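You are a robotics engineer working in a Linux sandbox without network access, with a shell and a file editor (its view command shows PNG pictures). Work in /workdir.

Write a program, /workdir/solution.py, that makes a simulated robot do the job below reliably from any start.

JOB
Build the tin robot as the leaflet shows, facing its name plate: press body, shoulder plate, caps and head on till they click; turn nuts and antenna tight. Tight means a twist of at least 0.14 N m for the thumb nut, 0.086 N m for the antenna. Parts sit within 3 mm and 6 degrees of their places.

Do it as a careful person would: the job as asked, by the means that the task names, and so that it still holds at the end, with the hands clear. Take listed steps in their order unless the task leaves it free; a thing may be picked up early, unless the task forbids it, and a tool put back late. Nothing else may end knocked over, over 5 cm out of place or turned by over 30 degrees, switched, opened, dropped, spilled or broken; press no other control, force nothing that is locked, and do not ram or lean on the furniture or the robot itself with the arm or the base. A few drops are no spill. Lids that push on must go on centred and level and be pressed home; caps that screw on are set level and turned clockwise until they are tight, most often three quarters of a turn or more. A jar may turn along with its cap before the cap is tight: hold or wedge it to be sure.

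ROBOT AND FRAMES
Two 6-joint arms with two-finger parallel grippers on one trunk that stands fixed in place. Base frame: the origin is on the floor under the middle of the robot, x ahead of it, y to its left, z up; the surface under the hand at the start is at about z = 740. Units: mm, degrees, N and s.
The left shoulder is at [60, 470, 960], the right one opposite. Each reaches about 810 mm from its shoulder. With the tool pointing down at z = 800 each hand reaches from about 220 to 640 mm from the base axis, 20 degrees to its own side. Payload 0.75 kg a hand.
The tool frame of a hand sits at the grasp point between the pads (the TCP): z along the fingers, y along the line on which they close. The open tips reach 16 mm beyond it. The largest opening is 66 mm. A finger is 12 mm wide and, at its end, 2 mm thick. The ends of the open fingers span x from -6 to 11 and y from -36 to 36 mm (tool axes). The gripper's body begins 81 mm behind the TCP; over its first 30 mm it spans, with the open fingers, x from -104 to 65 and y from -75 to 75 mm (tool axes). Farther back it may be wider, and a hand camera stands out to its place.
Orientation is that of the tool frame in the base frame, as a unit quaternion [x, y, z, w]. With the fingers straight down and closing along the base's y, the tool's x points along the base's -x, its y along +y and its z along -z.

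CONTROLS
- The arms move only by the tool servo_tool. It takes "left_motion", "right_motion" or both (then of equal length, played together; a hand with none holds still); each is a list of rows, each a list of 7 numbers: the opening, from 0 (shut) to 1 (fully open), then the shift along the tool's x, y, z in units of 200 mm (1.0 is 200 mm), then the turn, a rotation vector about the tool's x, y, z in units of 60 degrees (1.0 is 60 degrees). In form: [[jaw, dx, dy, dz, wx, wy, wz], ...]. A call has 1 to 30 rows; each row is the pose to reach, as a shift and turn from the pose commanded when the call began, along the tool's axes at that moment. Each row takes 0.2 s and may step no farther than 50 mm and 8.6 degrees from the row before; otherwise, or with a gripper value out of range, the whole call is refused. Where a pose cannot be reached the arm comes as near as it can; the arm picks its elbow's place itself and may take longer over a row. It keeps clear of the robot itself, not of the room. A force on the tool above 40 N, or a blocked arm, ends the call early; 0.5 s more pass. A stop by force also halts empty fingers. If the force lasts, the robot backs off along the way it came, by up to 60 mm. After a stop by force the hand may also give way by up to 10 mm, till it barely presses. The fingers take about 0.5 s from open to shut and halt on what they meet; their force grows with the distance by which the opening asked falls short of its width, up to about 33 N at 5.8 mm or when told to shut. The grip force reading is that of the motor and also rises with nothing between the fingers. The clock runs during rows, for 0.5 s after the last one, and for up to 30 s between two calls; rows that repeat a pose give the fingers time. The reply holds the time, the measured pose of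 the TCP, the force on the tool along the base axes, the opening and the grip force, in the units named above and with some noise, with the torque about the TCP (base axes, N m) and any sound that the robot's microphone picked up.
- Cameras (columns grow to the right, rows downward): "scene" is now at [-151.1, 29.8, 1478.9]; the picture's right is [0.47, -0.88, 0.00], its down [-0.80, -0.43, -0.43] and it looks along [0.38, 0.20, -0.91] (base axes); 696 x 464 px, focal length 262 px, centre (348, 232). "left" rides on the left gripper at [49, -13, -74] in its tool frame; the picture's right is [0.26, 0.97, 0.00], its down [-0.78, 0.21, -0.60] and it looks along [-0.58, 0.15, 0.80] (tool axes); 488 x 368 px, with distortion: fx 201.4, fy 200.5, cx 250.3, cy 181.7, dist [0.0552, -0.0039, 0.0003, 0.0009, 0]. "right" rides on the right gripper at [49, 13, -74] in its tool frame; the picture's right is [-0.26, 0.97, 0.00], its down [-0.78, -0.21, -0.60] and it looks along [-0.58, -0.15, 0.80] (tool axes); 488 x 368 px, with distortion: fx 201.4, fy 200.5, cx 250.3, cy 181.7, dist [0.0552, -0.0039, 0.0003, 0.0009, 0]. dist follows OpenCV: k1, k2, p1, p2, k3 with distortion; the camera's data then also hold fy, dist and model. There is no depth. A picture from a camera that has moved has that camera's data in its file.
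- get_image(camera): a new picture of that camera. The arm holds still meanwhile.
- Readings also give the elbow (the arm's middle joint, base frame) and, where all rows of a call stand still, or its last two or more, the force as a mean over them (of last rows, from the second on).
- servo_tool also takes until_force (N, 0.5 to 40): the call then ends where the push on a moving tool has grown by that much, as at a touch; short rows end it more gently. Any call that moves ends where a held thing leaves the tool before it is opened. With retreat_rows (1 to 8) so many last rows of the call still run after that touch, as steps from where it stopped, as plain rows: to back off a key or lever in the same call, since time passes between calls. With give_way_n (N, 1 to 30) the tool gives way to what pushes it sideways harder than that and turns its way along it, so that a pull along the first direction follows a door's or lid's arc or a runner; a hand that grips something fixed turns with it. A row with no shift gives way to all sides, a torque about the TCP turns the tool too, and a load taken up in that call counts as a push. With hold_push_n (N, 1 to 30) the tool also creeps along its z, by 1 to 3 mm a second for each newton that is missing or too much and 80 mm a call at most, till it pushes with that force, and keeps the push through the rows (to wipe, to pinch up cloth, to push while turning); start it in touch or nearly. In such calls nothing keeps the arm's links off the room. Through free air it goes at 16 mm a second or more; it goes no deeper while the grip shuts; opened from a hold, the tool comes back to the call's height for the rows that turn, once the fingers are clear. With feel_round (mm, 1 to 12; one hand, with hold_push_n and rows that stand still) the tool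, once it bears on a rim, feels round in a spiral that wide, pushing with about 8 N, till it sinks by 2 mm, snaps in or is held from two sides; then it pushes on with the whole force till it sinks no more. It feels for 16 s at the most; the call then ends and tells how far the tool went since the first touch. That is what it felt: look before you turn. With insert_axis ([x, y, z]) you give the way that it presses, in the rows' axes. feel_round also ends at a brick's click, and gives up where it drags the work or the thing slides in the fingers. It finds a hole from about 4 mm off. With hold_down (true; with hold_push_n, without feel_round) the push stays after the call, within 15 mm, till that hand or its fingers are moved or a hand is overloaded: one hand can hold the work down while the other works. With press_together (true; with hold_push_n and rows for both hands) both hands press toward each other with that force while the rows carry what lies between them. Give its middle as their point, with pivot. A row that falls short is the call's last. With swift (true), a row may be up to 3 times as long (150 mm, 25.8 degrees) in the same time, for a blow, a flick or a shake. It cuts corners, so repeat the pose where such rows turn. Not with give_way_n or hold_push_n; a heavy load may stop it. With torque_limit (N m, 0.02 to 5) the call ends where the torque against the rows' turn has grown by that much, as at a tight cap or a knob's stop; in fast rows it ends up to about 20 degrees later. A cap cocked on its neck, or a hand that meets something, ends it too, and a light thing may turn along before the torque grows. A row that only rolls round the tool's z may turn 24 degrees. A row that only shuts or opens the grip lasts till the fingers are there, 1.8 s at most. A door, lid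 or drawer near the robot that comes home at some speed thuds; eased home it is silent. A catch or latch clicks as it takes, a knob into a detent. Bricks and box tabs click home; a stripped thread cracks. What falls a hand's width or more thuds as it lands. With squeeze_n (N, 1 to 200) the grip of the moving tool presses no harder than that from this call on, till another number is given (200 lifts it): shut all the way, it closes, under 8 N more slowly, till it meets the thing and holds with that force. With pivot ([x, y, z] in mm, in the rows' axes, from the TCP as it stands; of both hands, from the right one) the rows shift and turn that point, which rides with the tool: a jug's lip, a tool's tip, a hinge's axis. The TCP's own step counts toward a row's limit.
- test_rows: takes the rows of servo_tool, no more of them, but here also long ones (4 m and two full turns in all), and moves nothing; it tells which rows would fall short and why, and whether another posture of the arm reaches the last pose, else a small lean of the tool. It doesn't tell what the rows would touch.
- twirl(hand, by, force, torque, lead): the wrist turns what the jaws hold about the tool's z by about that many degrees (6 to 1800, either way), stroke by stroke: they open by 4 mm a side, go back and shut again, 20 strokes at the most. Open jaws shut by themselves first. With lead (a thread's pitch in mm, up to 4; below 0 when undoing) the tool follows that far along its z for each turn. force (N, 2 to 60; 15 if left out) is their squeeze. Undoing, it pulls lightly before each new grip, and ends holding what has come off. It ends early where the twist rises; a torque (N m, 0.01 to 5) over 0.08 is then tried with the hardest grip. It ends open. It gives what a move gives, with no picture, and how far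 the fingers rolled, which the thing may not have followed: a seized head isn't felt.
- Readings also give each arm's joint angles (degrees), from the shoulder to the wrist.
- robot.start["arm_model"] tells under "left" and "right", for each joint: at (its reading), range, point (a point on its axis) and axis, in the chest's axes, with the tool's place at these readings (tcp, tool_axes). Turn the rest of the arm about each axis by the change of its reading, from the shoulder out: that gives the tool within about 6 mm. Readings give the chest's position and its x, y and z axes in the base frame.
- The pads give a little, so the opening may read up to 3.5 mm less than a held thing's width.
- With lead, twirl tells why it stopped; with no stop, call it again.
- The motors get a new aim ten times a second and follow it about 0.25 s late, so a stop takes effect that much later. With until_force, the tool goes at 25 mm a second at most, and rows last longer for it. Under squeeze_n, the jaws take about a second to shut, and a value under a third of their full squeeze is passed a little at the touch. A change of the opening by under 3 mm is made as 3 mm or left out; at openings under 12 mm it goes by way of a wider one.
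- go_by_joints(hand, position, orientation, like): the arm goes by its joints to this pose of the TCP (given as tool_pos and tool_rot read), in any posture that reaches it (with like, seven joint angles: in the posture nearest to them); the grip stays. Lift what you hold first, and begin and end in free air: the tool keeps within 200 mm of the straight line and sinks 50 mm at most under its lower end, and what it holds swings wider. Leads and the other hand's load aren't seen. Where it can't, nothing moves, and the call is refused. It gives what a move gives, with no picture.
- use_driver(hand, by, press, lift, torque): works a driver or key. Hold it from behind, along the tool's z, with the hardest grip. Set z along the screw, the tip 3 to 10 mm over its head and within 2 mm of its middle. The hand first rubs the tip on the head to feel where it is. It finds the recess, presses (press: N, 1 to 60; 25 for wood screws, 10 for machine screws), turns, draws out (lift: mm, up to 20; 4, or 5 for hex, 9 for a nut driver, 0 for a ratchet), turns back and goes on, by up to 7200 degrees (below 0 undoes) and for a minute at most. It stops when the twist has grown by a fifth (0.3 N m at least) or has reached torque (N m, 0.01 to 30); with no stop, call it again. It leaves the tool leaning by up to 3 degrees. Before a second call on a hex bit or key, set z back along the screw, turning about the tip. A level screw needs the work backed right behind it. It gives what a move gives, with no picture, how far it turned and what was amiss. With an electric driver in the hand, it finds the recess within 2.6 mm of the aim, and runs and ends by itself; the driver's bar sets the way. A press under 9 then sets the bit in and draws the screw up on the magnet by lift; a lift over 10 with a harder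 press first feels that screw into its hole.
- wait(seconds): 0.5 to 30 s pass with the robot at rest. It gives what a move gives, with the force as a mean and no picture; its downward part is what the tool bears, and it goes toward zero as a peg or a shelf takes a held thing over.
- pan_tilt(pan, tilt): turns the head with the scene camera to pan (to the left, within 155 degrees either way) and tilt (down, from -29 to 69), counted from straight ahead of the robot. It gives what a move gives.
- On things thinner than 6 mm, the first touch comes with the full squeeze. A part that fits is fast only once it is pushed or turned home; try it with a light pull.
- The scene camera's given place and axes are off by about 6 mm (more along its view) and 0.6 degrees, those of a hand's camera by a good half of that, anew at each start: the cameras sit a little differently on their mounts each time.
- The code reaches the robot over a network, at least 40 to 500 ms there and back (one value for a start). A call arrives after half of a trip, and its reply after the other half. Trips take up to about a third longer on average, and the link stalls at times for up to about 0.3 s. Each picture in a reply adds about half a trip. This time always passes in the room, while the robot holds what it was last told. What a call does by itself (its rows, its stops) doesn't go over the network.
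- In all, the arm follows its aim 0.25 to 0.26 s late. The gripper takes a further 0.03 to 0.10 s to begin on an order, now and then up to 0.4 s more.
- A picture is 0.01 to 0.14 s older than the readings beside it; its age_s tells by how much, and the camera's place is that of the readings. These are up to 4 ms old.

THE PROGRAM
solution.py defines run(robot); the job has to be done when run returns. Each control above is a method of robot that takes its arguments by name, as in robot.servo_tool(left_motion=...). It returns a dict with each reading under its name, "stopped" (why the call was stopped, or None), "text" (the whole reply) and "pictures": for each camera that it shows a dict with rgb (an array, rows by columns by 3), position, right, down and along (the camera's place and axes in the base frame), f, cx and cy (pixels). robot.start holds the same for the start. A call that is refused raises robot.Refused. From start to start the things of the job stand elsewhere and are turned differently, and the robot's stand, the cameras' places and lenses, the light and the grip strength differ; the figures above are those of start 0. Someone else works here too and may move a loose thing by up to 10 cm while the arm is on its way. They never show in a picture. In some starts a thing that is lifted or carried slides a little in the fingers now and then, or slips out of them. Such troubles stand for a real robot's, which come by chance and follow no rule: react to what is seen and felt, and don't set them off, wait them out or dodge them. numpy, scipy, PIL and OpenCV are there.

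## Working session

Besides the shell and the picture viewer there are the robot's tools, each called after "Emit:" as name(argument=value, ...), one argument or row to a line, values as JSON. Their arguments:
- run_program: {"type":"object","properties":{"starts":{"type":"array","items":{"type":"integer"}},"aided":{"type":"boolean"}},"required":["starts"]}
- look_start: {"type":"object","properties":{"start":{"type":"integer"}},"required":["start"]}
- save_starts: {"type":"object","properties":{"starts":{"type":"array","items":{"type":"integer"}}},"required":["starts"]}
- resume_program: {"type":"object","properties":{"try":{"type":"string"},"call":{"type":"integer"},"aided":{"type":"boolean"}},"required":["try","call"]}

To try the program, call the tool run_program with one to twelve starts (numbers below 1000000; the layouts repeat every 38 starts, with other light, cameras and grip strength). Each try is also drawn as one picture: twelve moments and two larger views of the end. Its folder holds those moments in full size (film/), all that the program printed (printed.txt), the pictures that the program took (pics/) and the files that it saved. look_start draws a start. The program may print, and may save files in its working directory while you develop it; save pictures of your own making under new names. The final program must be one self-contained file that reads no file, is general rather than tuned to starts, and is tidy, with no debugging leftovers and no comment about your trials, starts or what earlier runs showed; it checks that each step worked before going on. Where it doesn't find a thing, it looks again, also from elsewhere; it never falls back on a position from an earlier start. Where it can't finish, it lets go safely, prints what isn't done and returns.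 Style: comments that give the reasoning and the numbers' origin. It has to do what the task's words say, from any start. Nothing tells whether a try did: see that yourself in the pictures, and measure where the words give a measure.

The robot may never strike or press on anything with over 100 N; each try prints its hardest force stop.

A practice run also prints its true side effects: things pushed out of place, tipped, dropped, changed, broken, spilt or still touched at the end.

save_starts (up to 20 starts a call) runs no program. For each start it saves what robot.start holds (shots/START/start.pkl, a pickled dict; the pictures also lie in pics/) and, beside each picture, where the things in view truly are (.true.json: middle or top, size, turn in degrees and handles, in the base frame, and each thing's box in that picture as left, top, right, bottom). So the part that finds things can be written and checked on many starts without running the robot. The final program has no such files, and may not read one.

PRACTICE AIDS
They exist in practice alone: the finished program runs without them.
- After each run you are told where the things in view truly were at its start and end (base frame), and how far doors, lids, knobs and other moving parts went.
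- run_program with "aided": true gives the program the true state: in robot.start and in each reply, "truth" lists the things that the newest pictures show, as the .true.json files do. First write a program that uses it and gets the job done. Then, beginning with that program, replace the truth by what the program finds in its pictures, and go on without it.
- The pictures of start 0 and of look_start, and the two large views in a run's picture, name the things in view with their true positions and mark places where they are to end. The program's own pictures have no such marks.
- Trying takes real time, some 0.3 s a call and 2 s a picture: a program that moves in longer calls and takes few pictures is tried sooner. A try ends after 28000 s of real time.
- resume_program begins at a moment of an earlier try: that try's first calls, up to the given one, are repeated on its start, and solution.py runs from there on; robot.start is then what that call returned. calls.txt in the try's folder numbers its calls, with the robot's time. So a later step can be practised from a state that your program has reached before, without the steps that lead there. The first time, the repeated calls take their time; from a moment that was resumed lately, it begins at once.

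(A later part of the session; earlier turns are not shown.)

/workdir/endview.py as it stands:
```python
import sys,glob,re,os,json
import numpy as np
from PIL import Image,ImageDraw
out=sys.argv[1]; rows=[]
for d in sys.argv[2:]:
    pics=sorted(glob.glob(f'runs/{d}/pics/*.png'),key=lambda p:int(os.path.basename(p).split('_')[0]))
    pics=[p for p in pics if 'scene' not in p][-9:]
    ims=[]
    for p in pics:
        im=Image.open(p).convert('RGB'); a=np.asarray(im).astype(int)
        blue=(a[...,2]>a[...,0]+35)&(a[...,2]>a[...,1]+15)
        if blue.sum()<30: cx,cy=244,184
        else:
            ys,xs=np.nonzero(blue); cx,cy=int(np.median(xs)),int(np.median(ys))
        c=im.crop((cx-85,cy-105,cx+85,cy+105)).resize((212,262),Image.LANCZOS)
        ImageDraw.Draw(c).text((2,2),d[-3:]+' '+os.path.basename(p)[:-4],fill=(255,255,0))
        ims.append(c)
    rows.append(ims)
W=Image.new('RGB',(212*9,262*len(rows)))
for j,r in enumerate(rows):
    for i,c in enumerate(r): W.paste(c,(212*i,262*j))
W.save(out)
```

View /workdir/ev095.png

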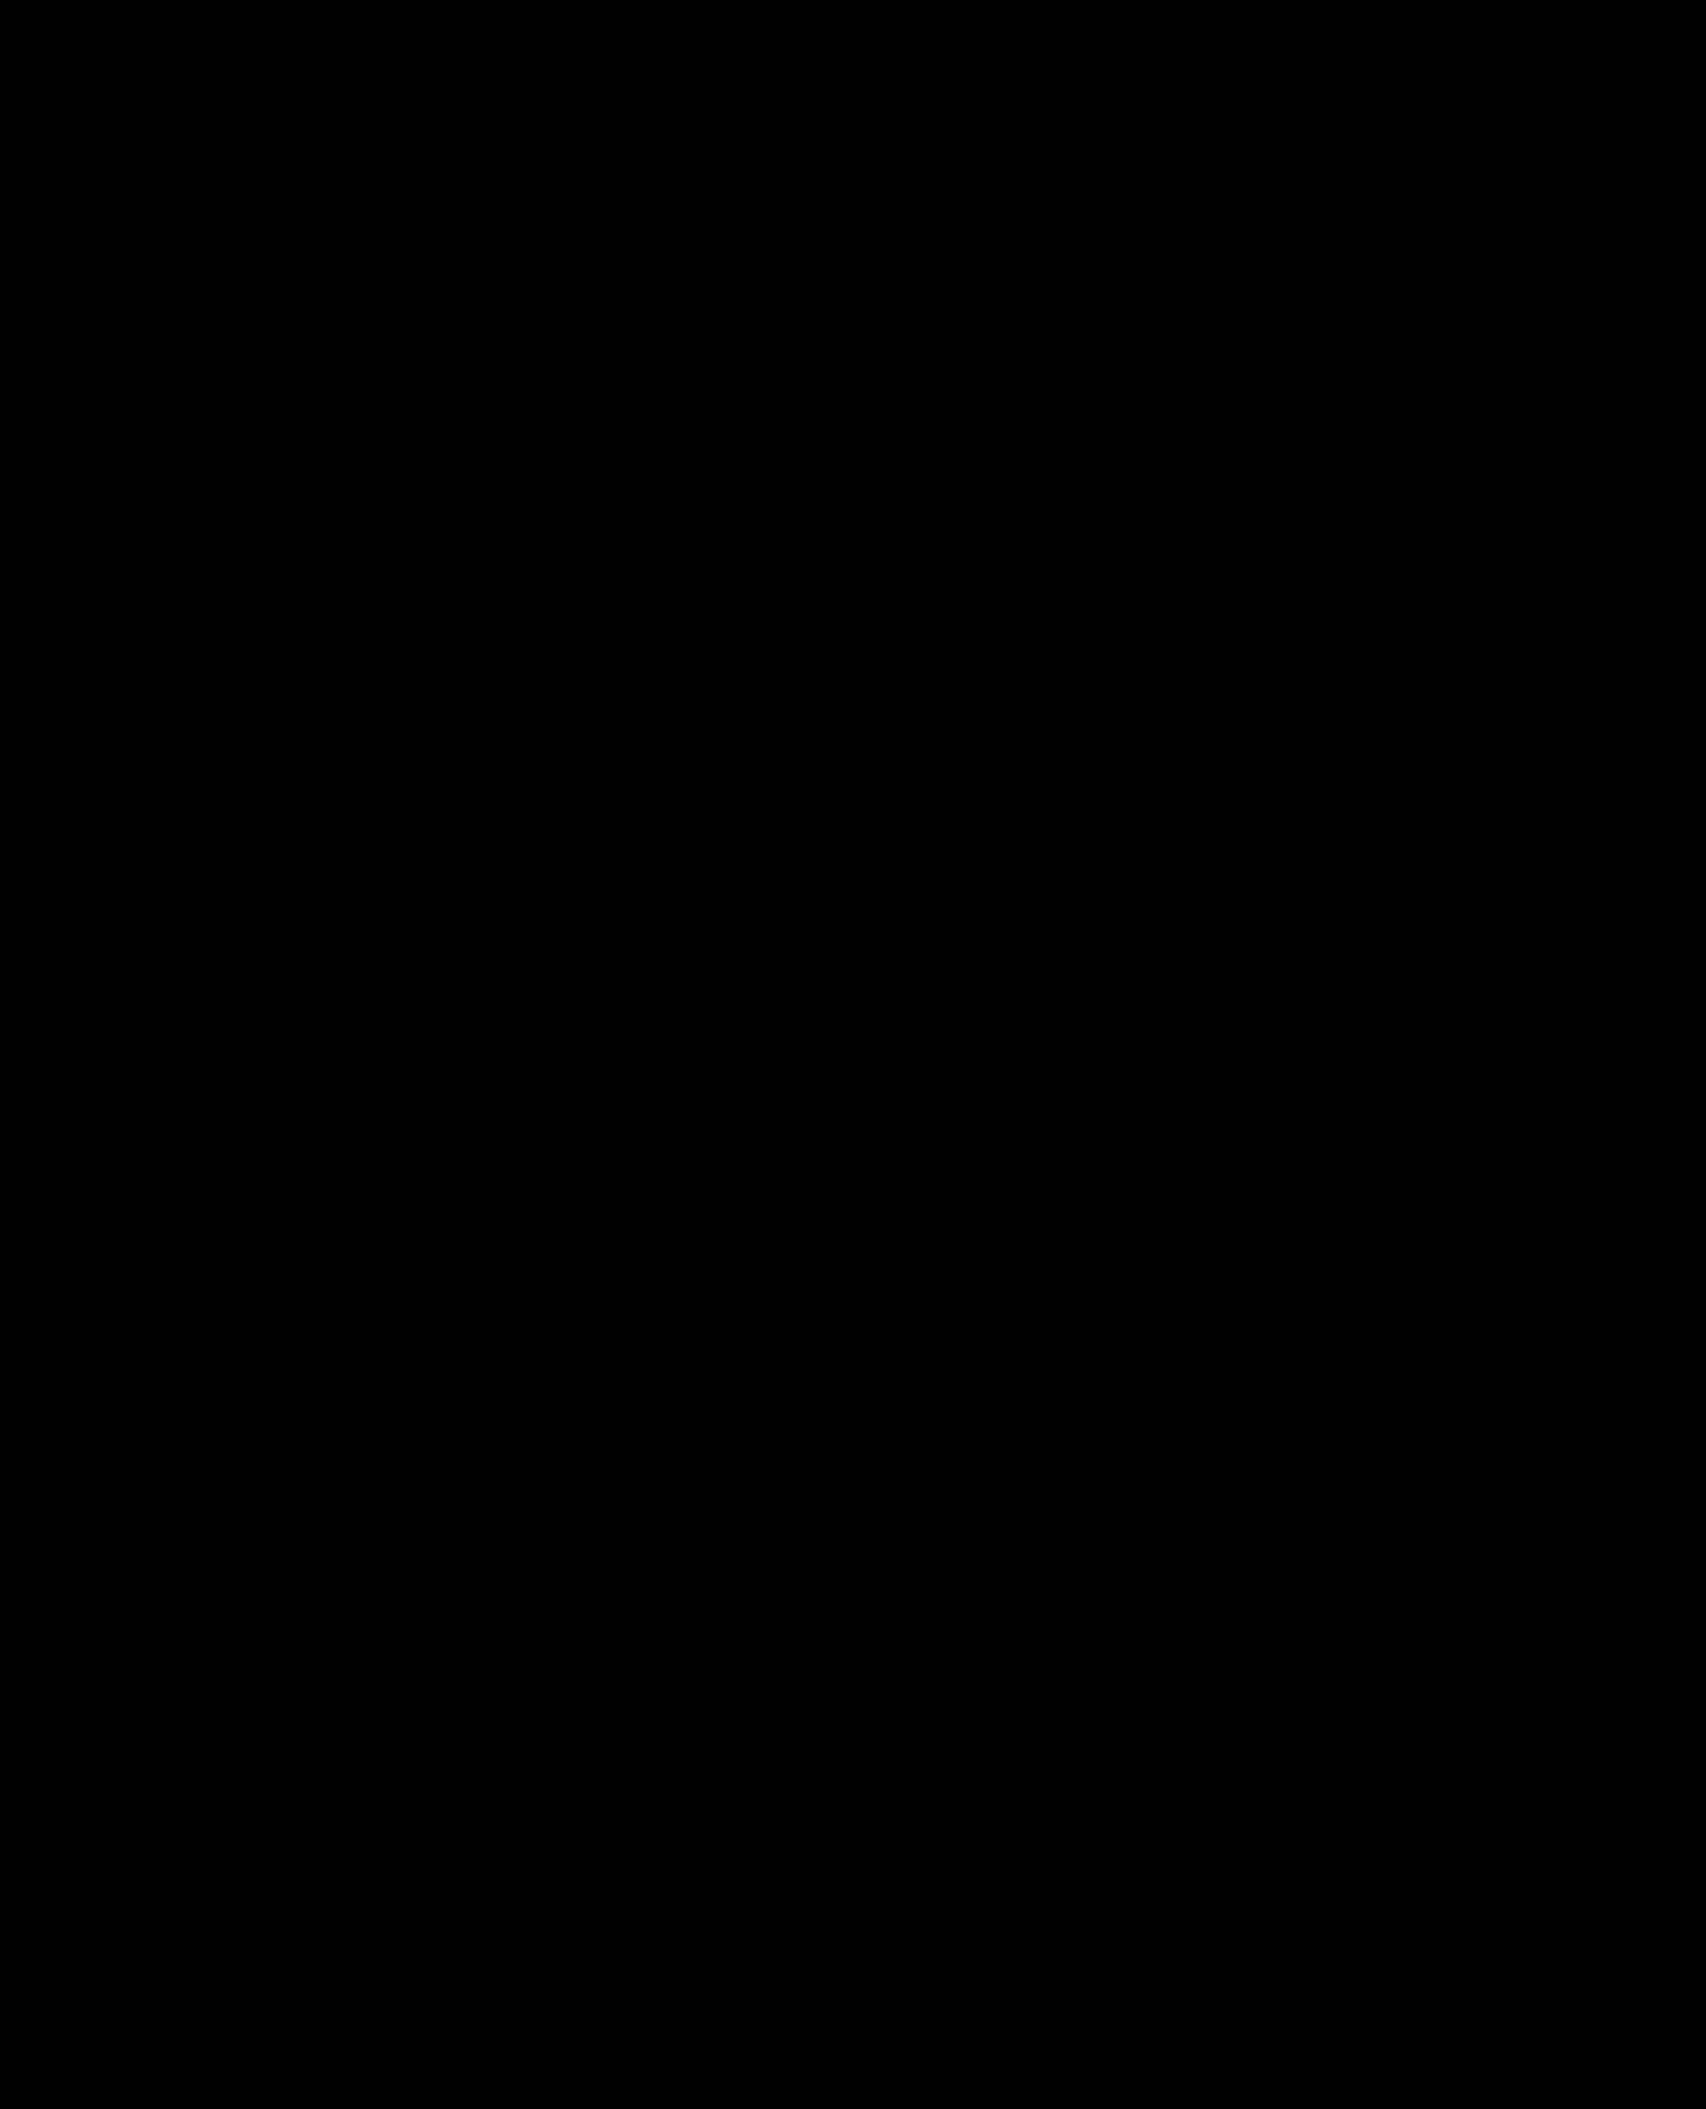

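View /workdir/m1.png

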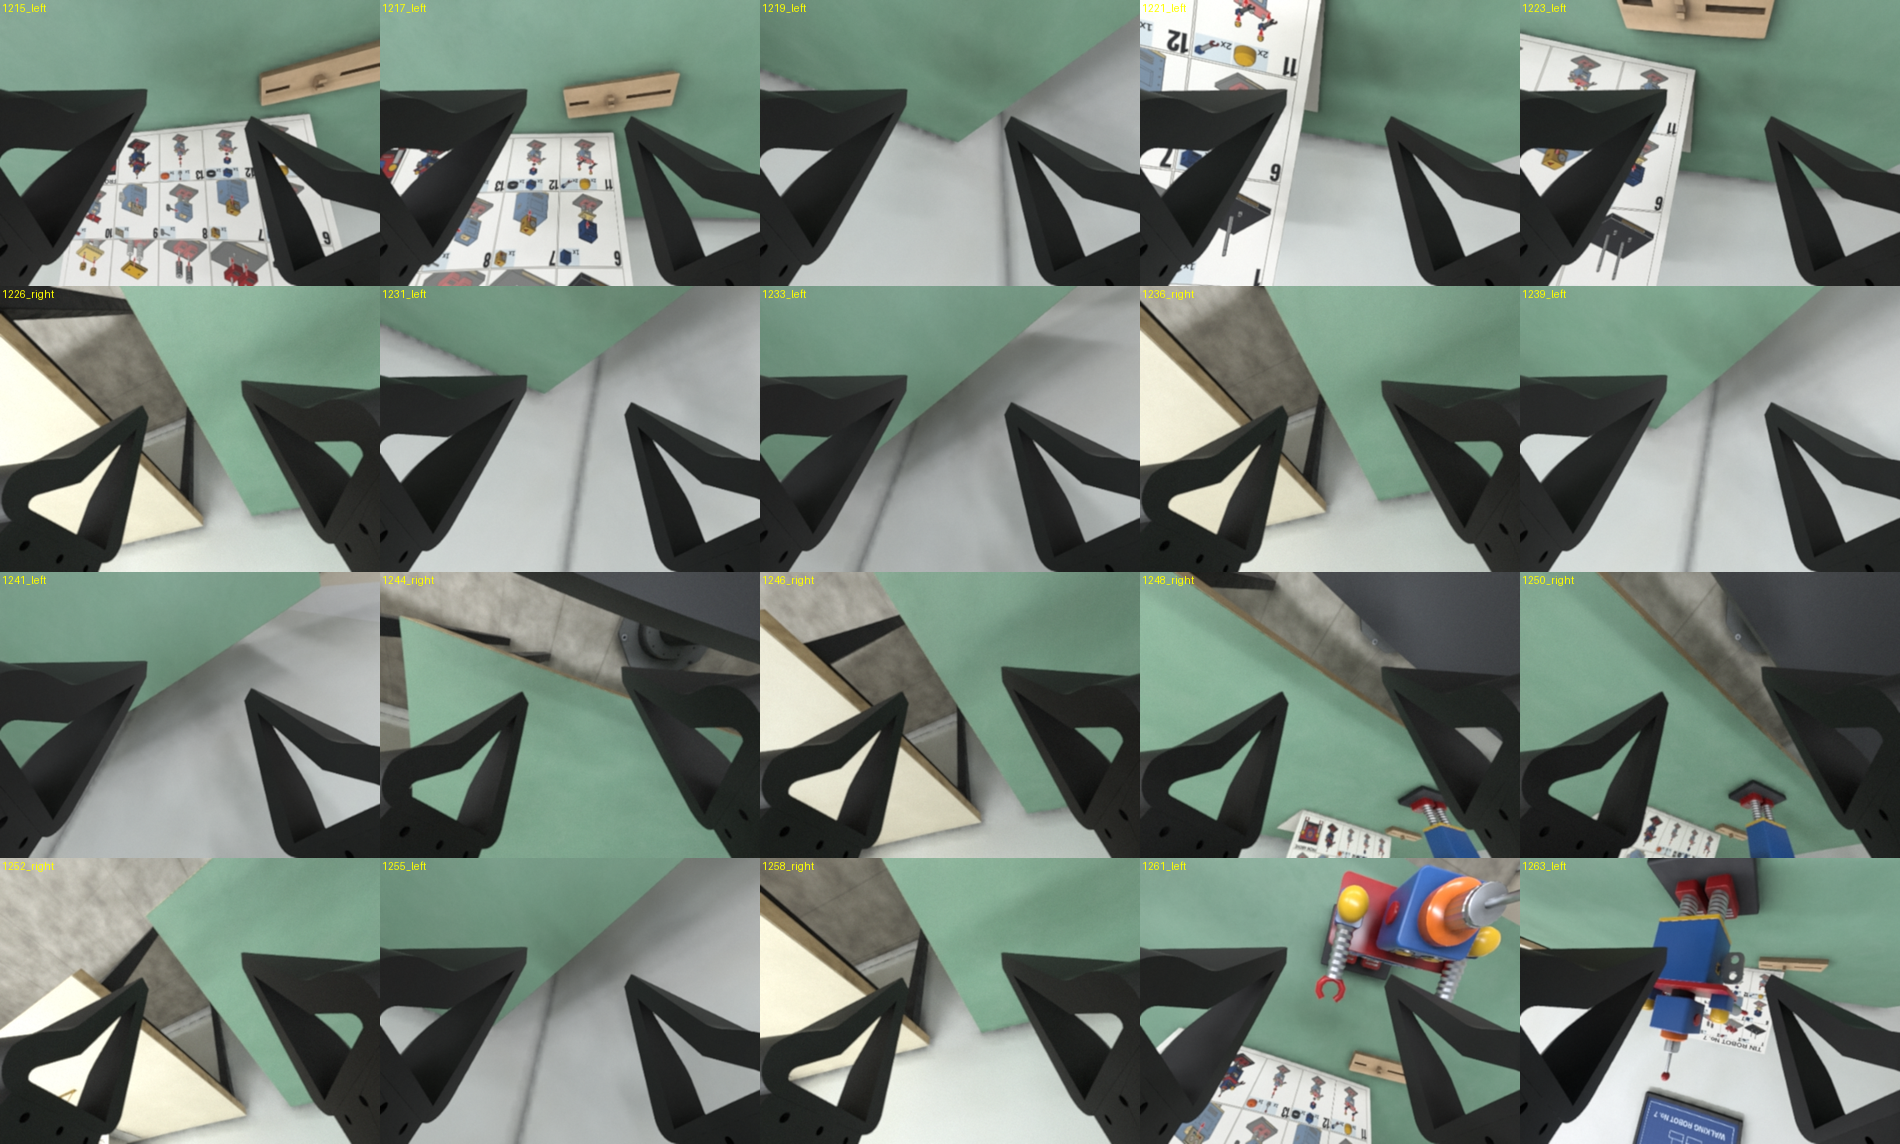

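View /workdir/m2.png

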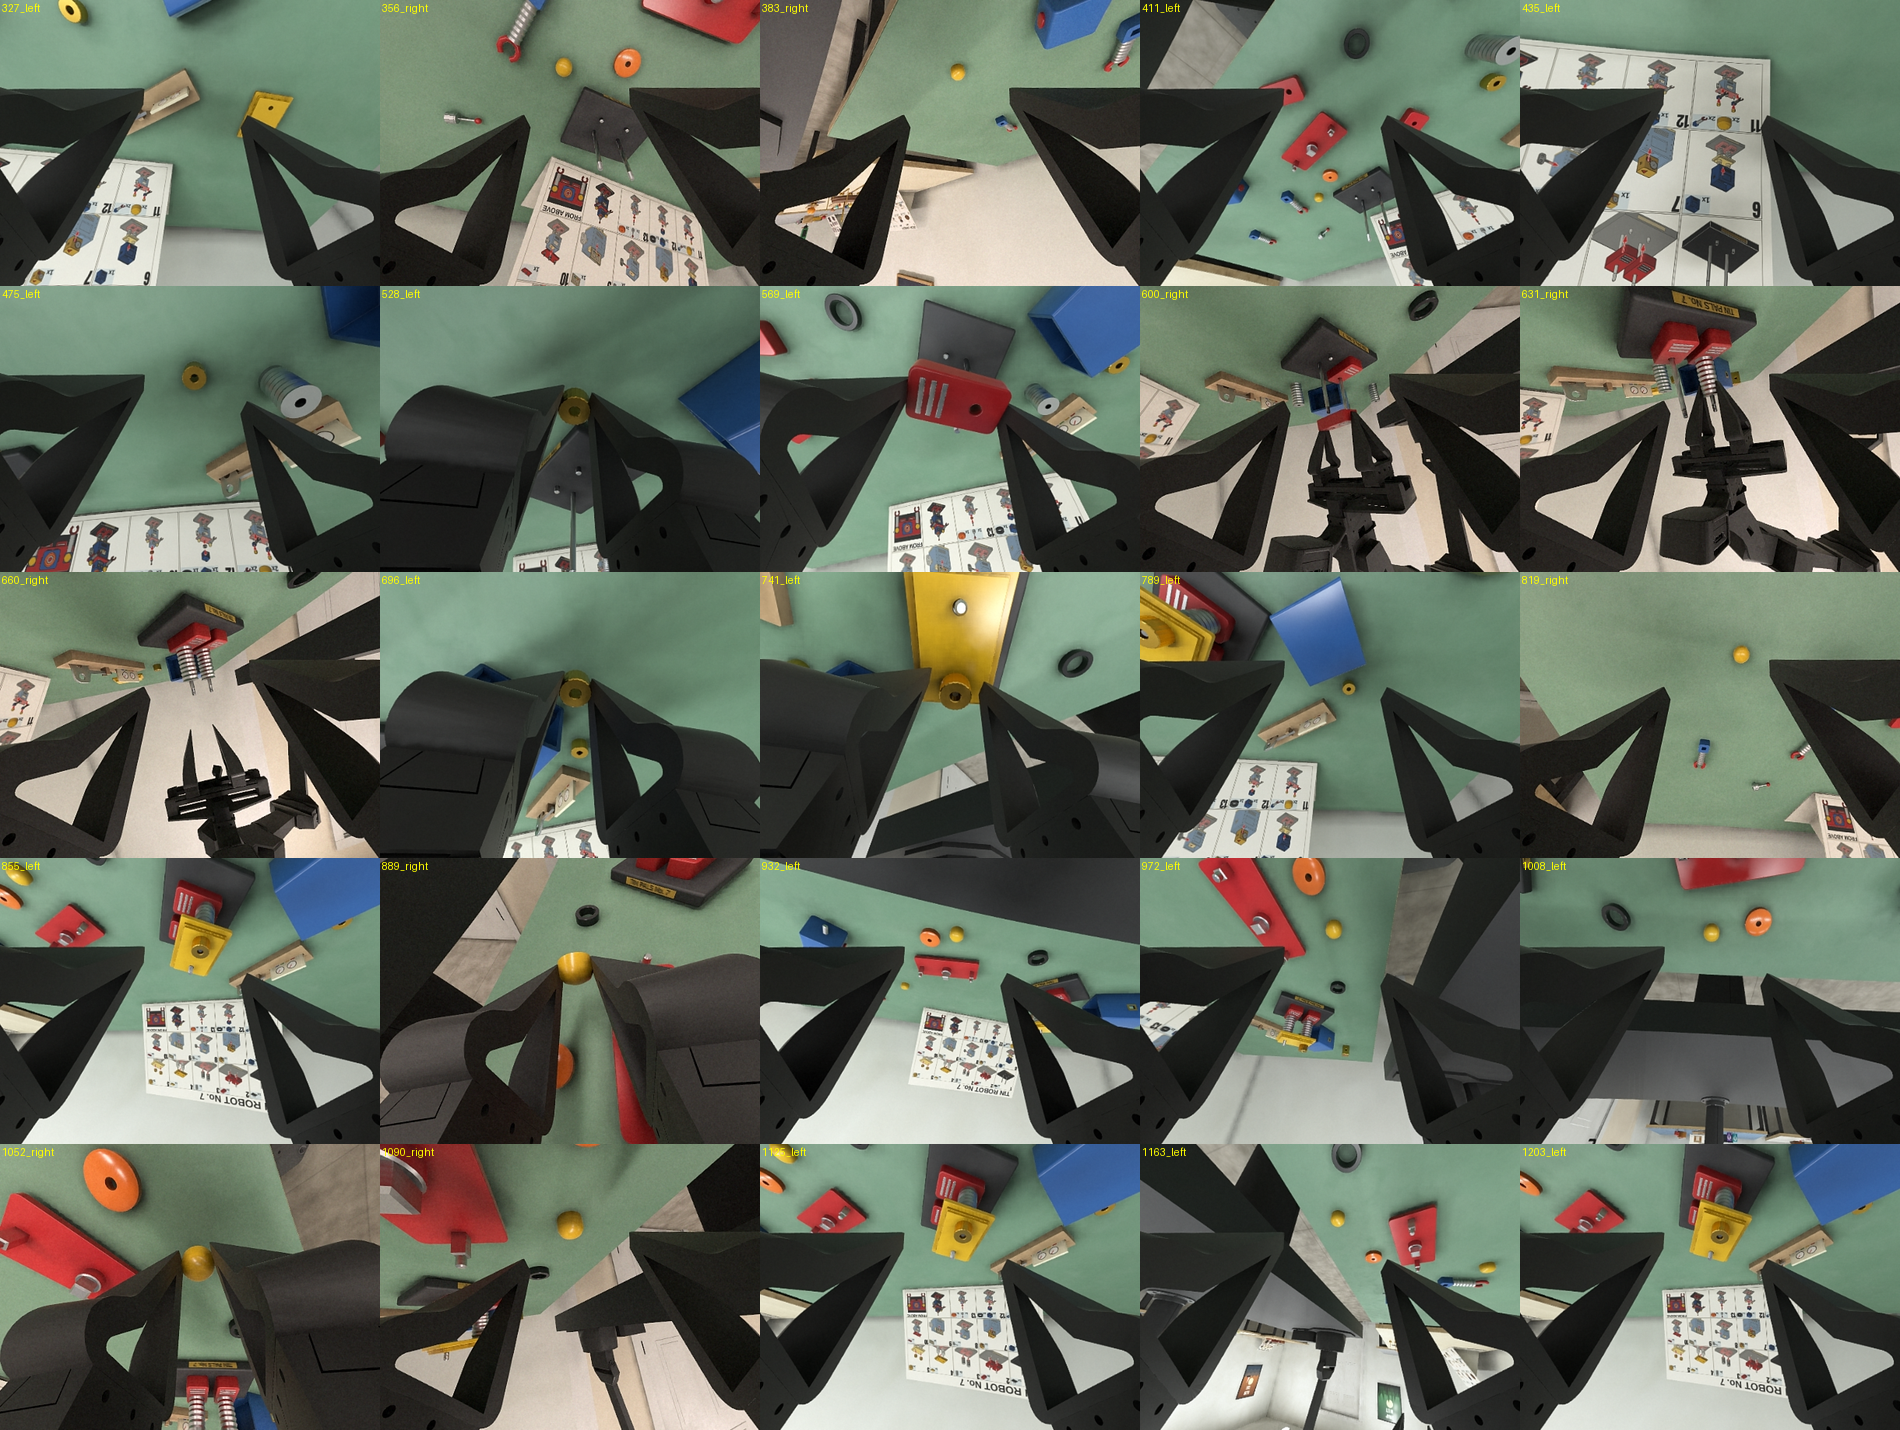

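View /workdir/runs/095_start271/film.png

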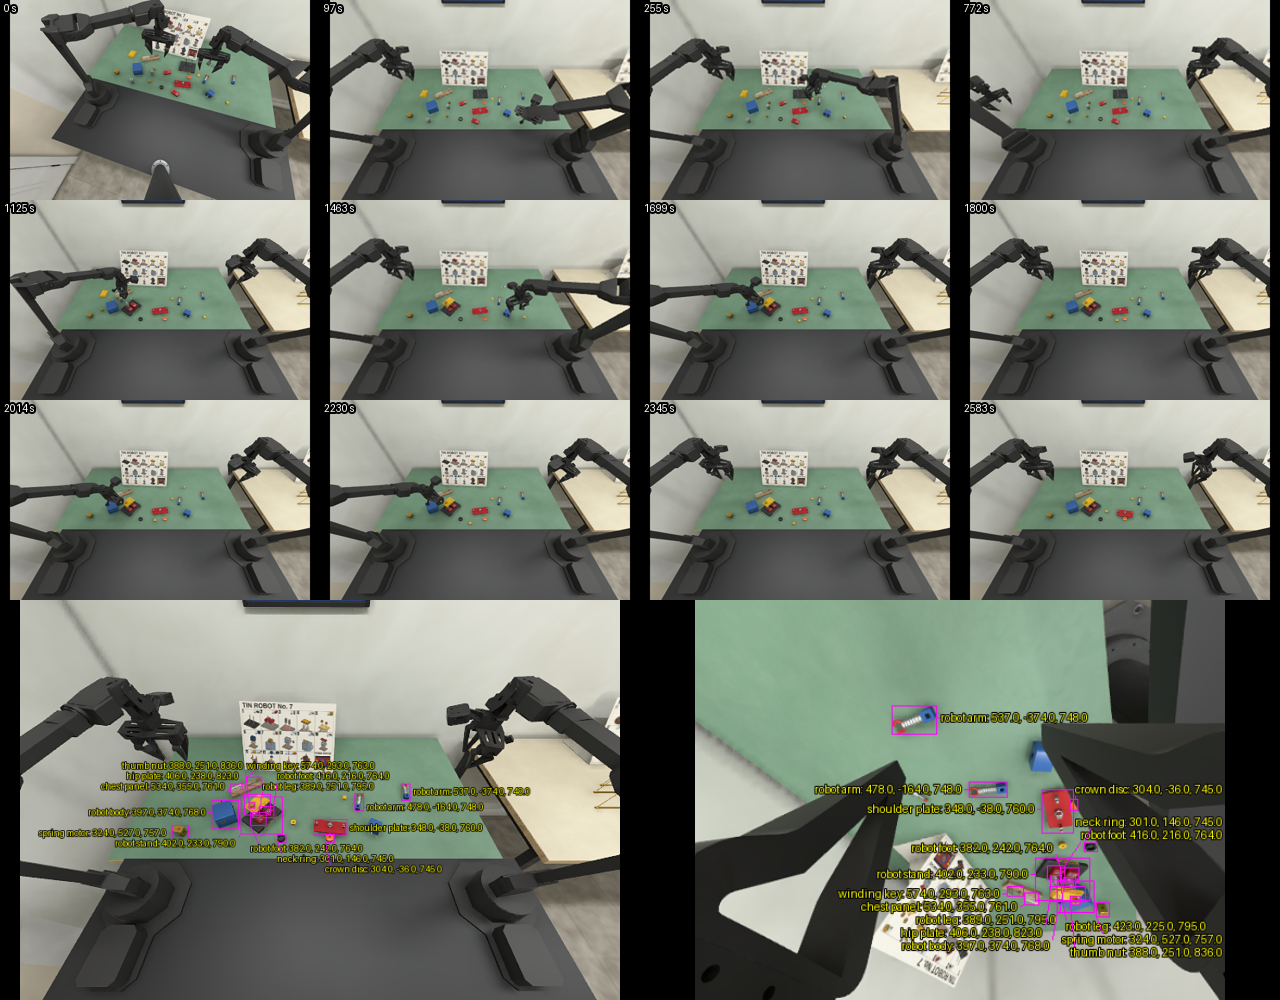

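```bash
cd /workdir && timeout 40 python endview.py ev095.png $(cd runs; ls -d 095_start26[3-9] 095_start272) | tail -2; python -c "
from PIL import Image; import numpy as np; print(np.array(Image.open('ev095.png')).mean())"; cmp solution.py runs/095_start272/solution.py && echo unchanged
```

```text
110.04148512890681
unchanged
```

View /workdir/ev095.png

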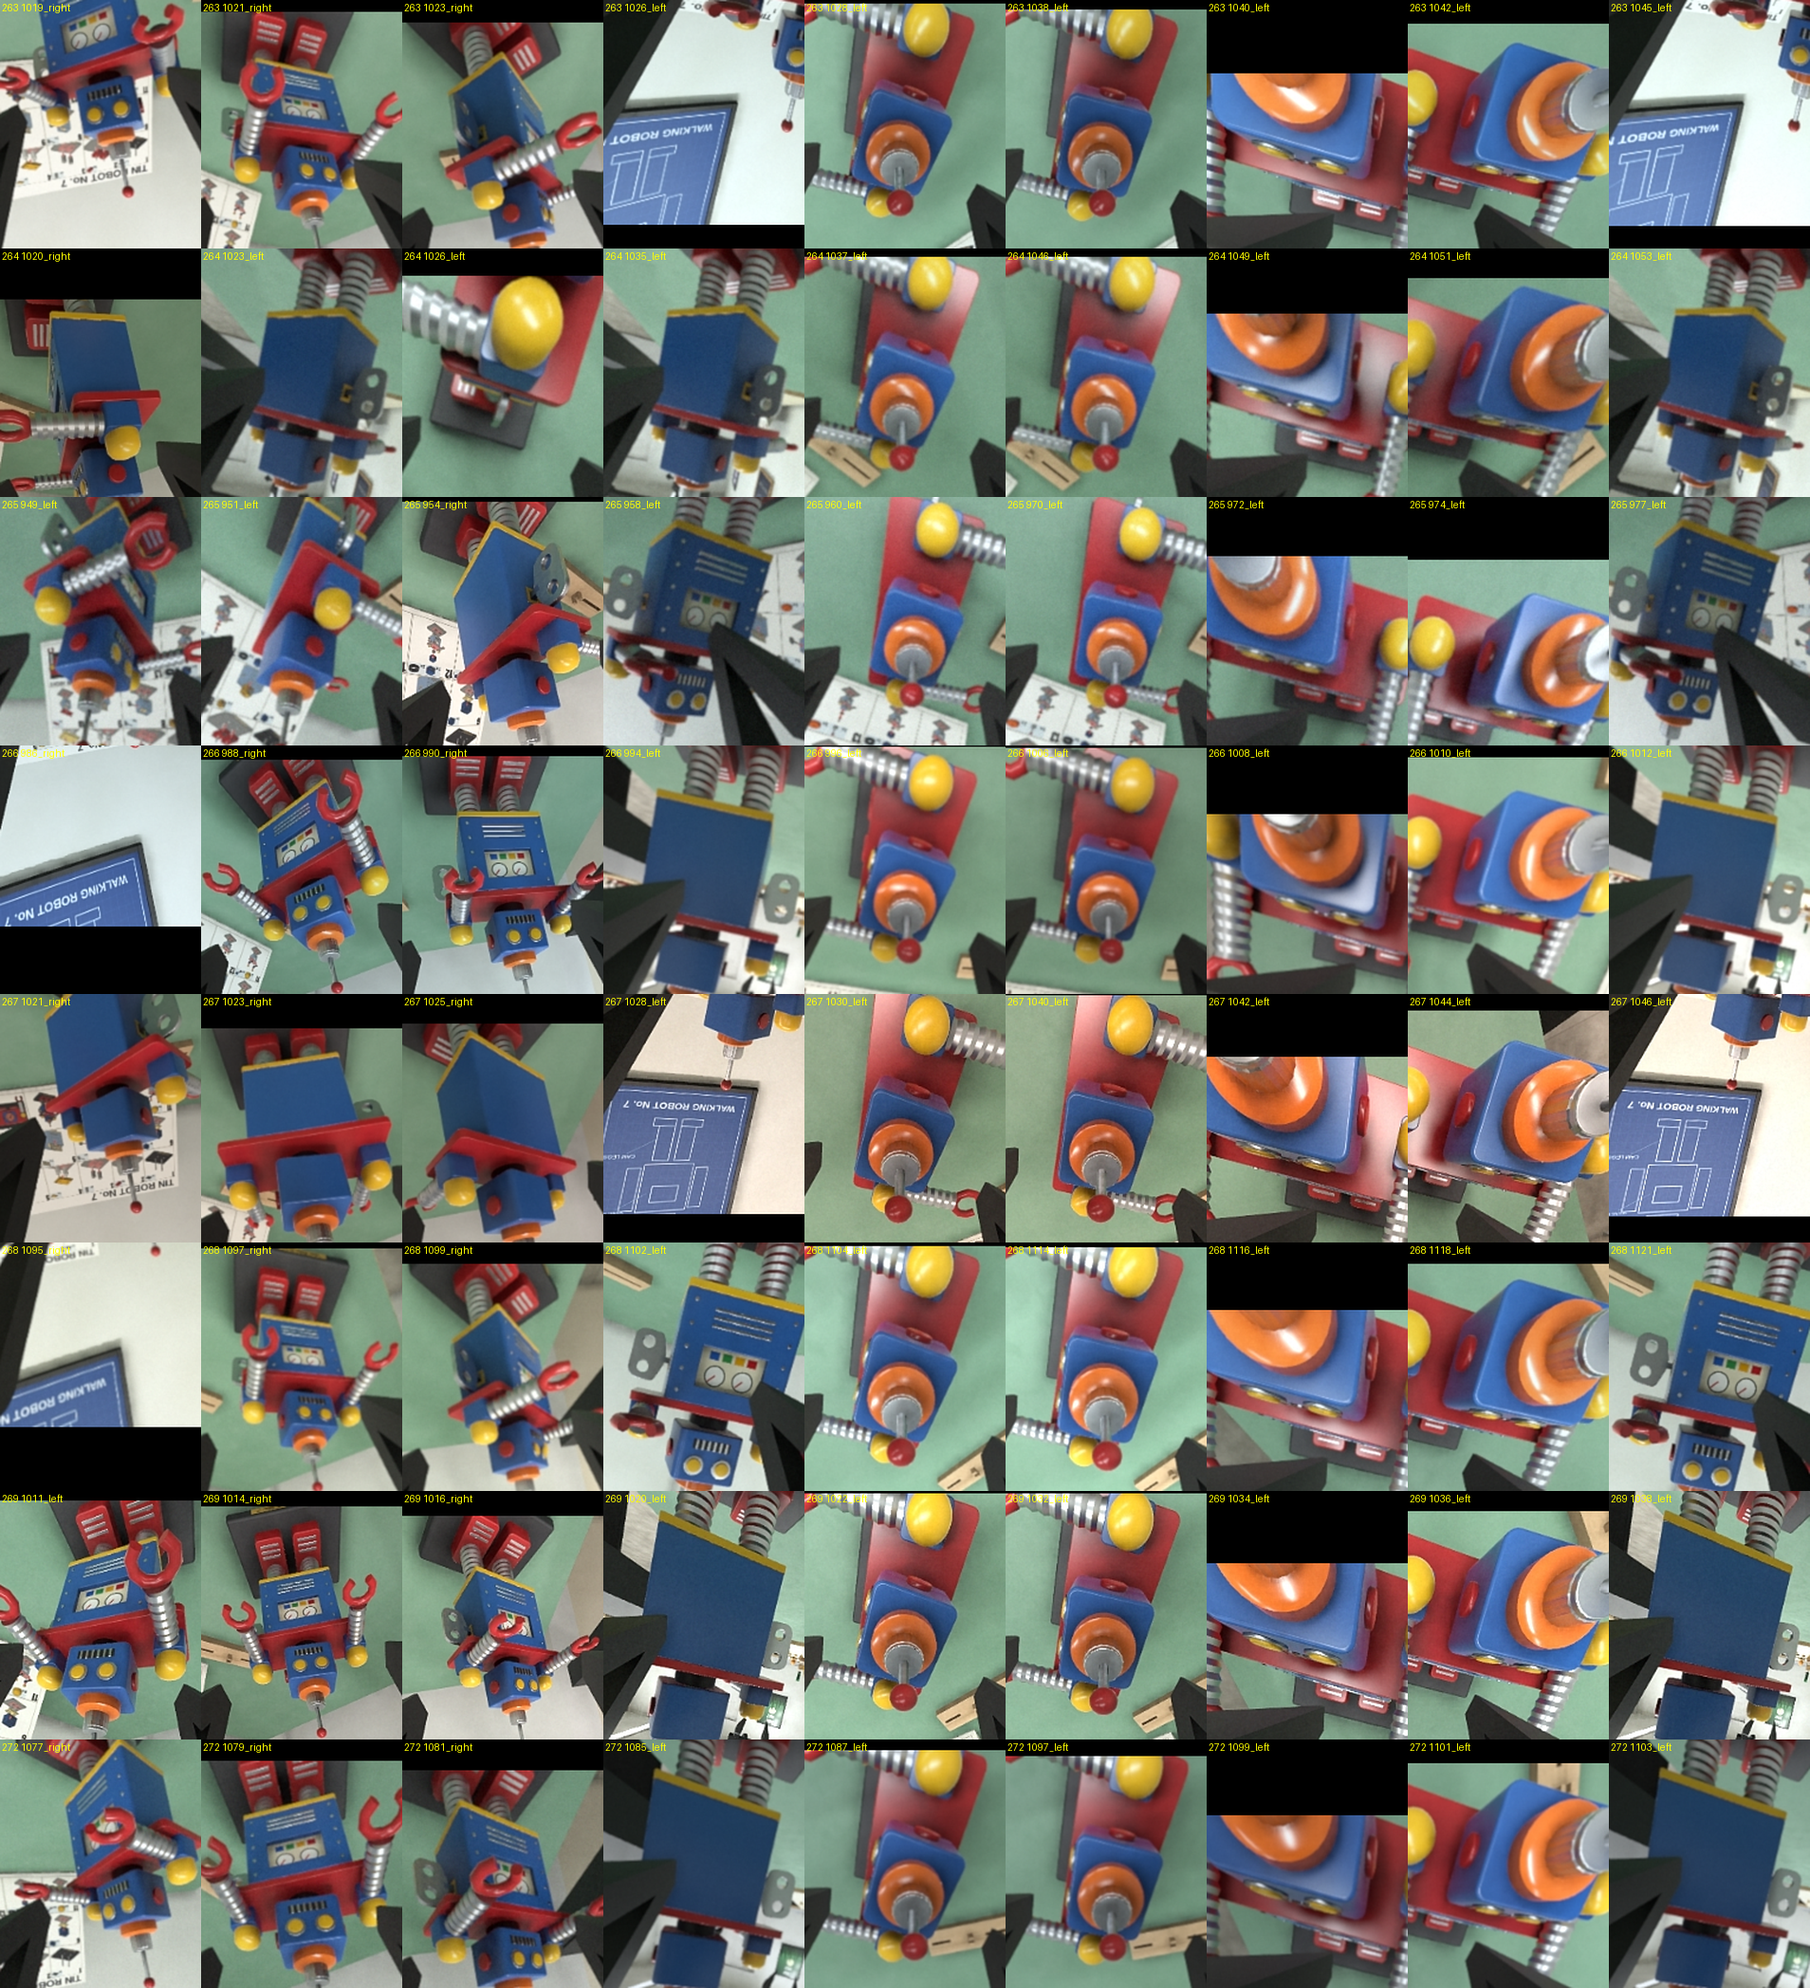

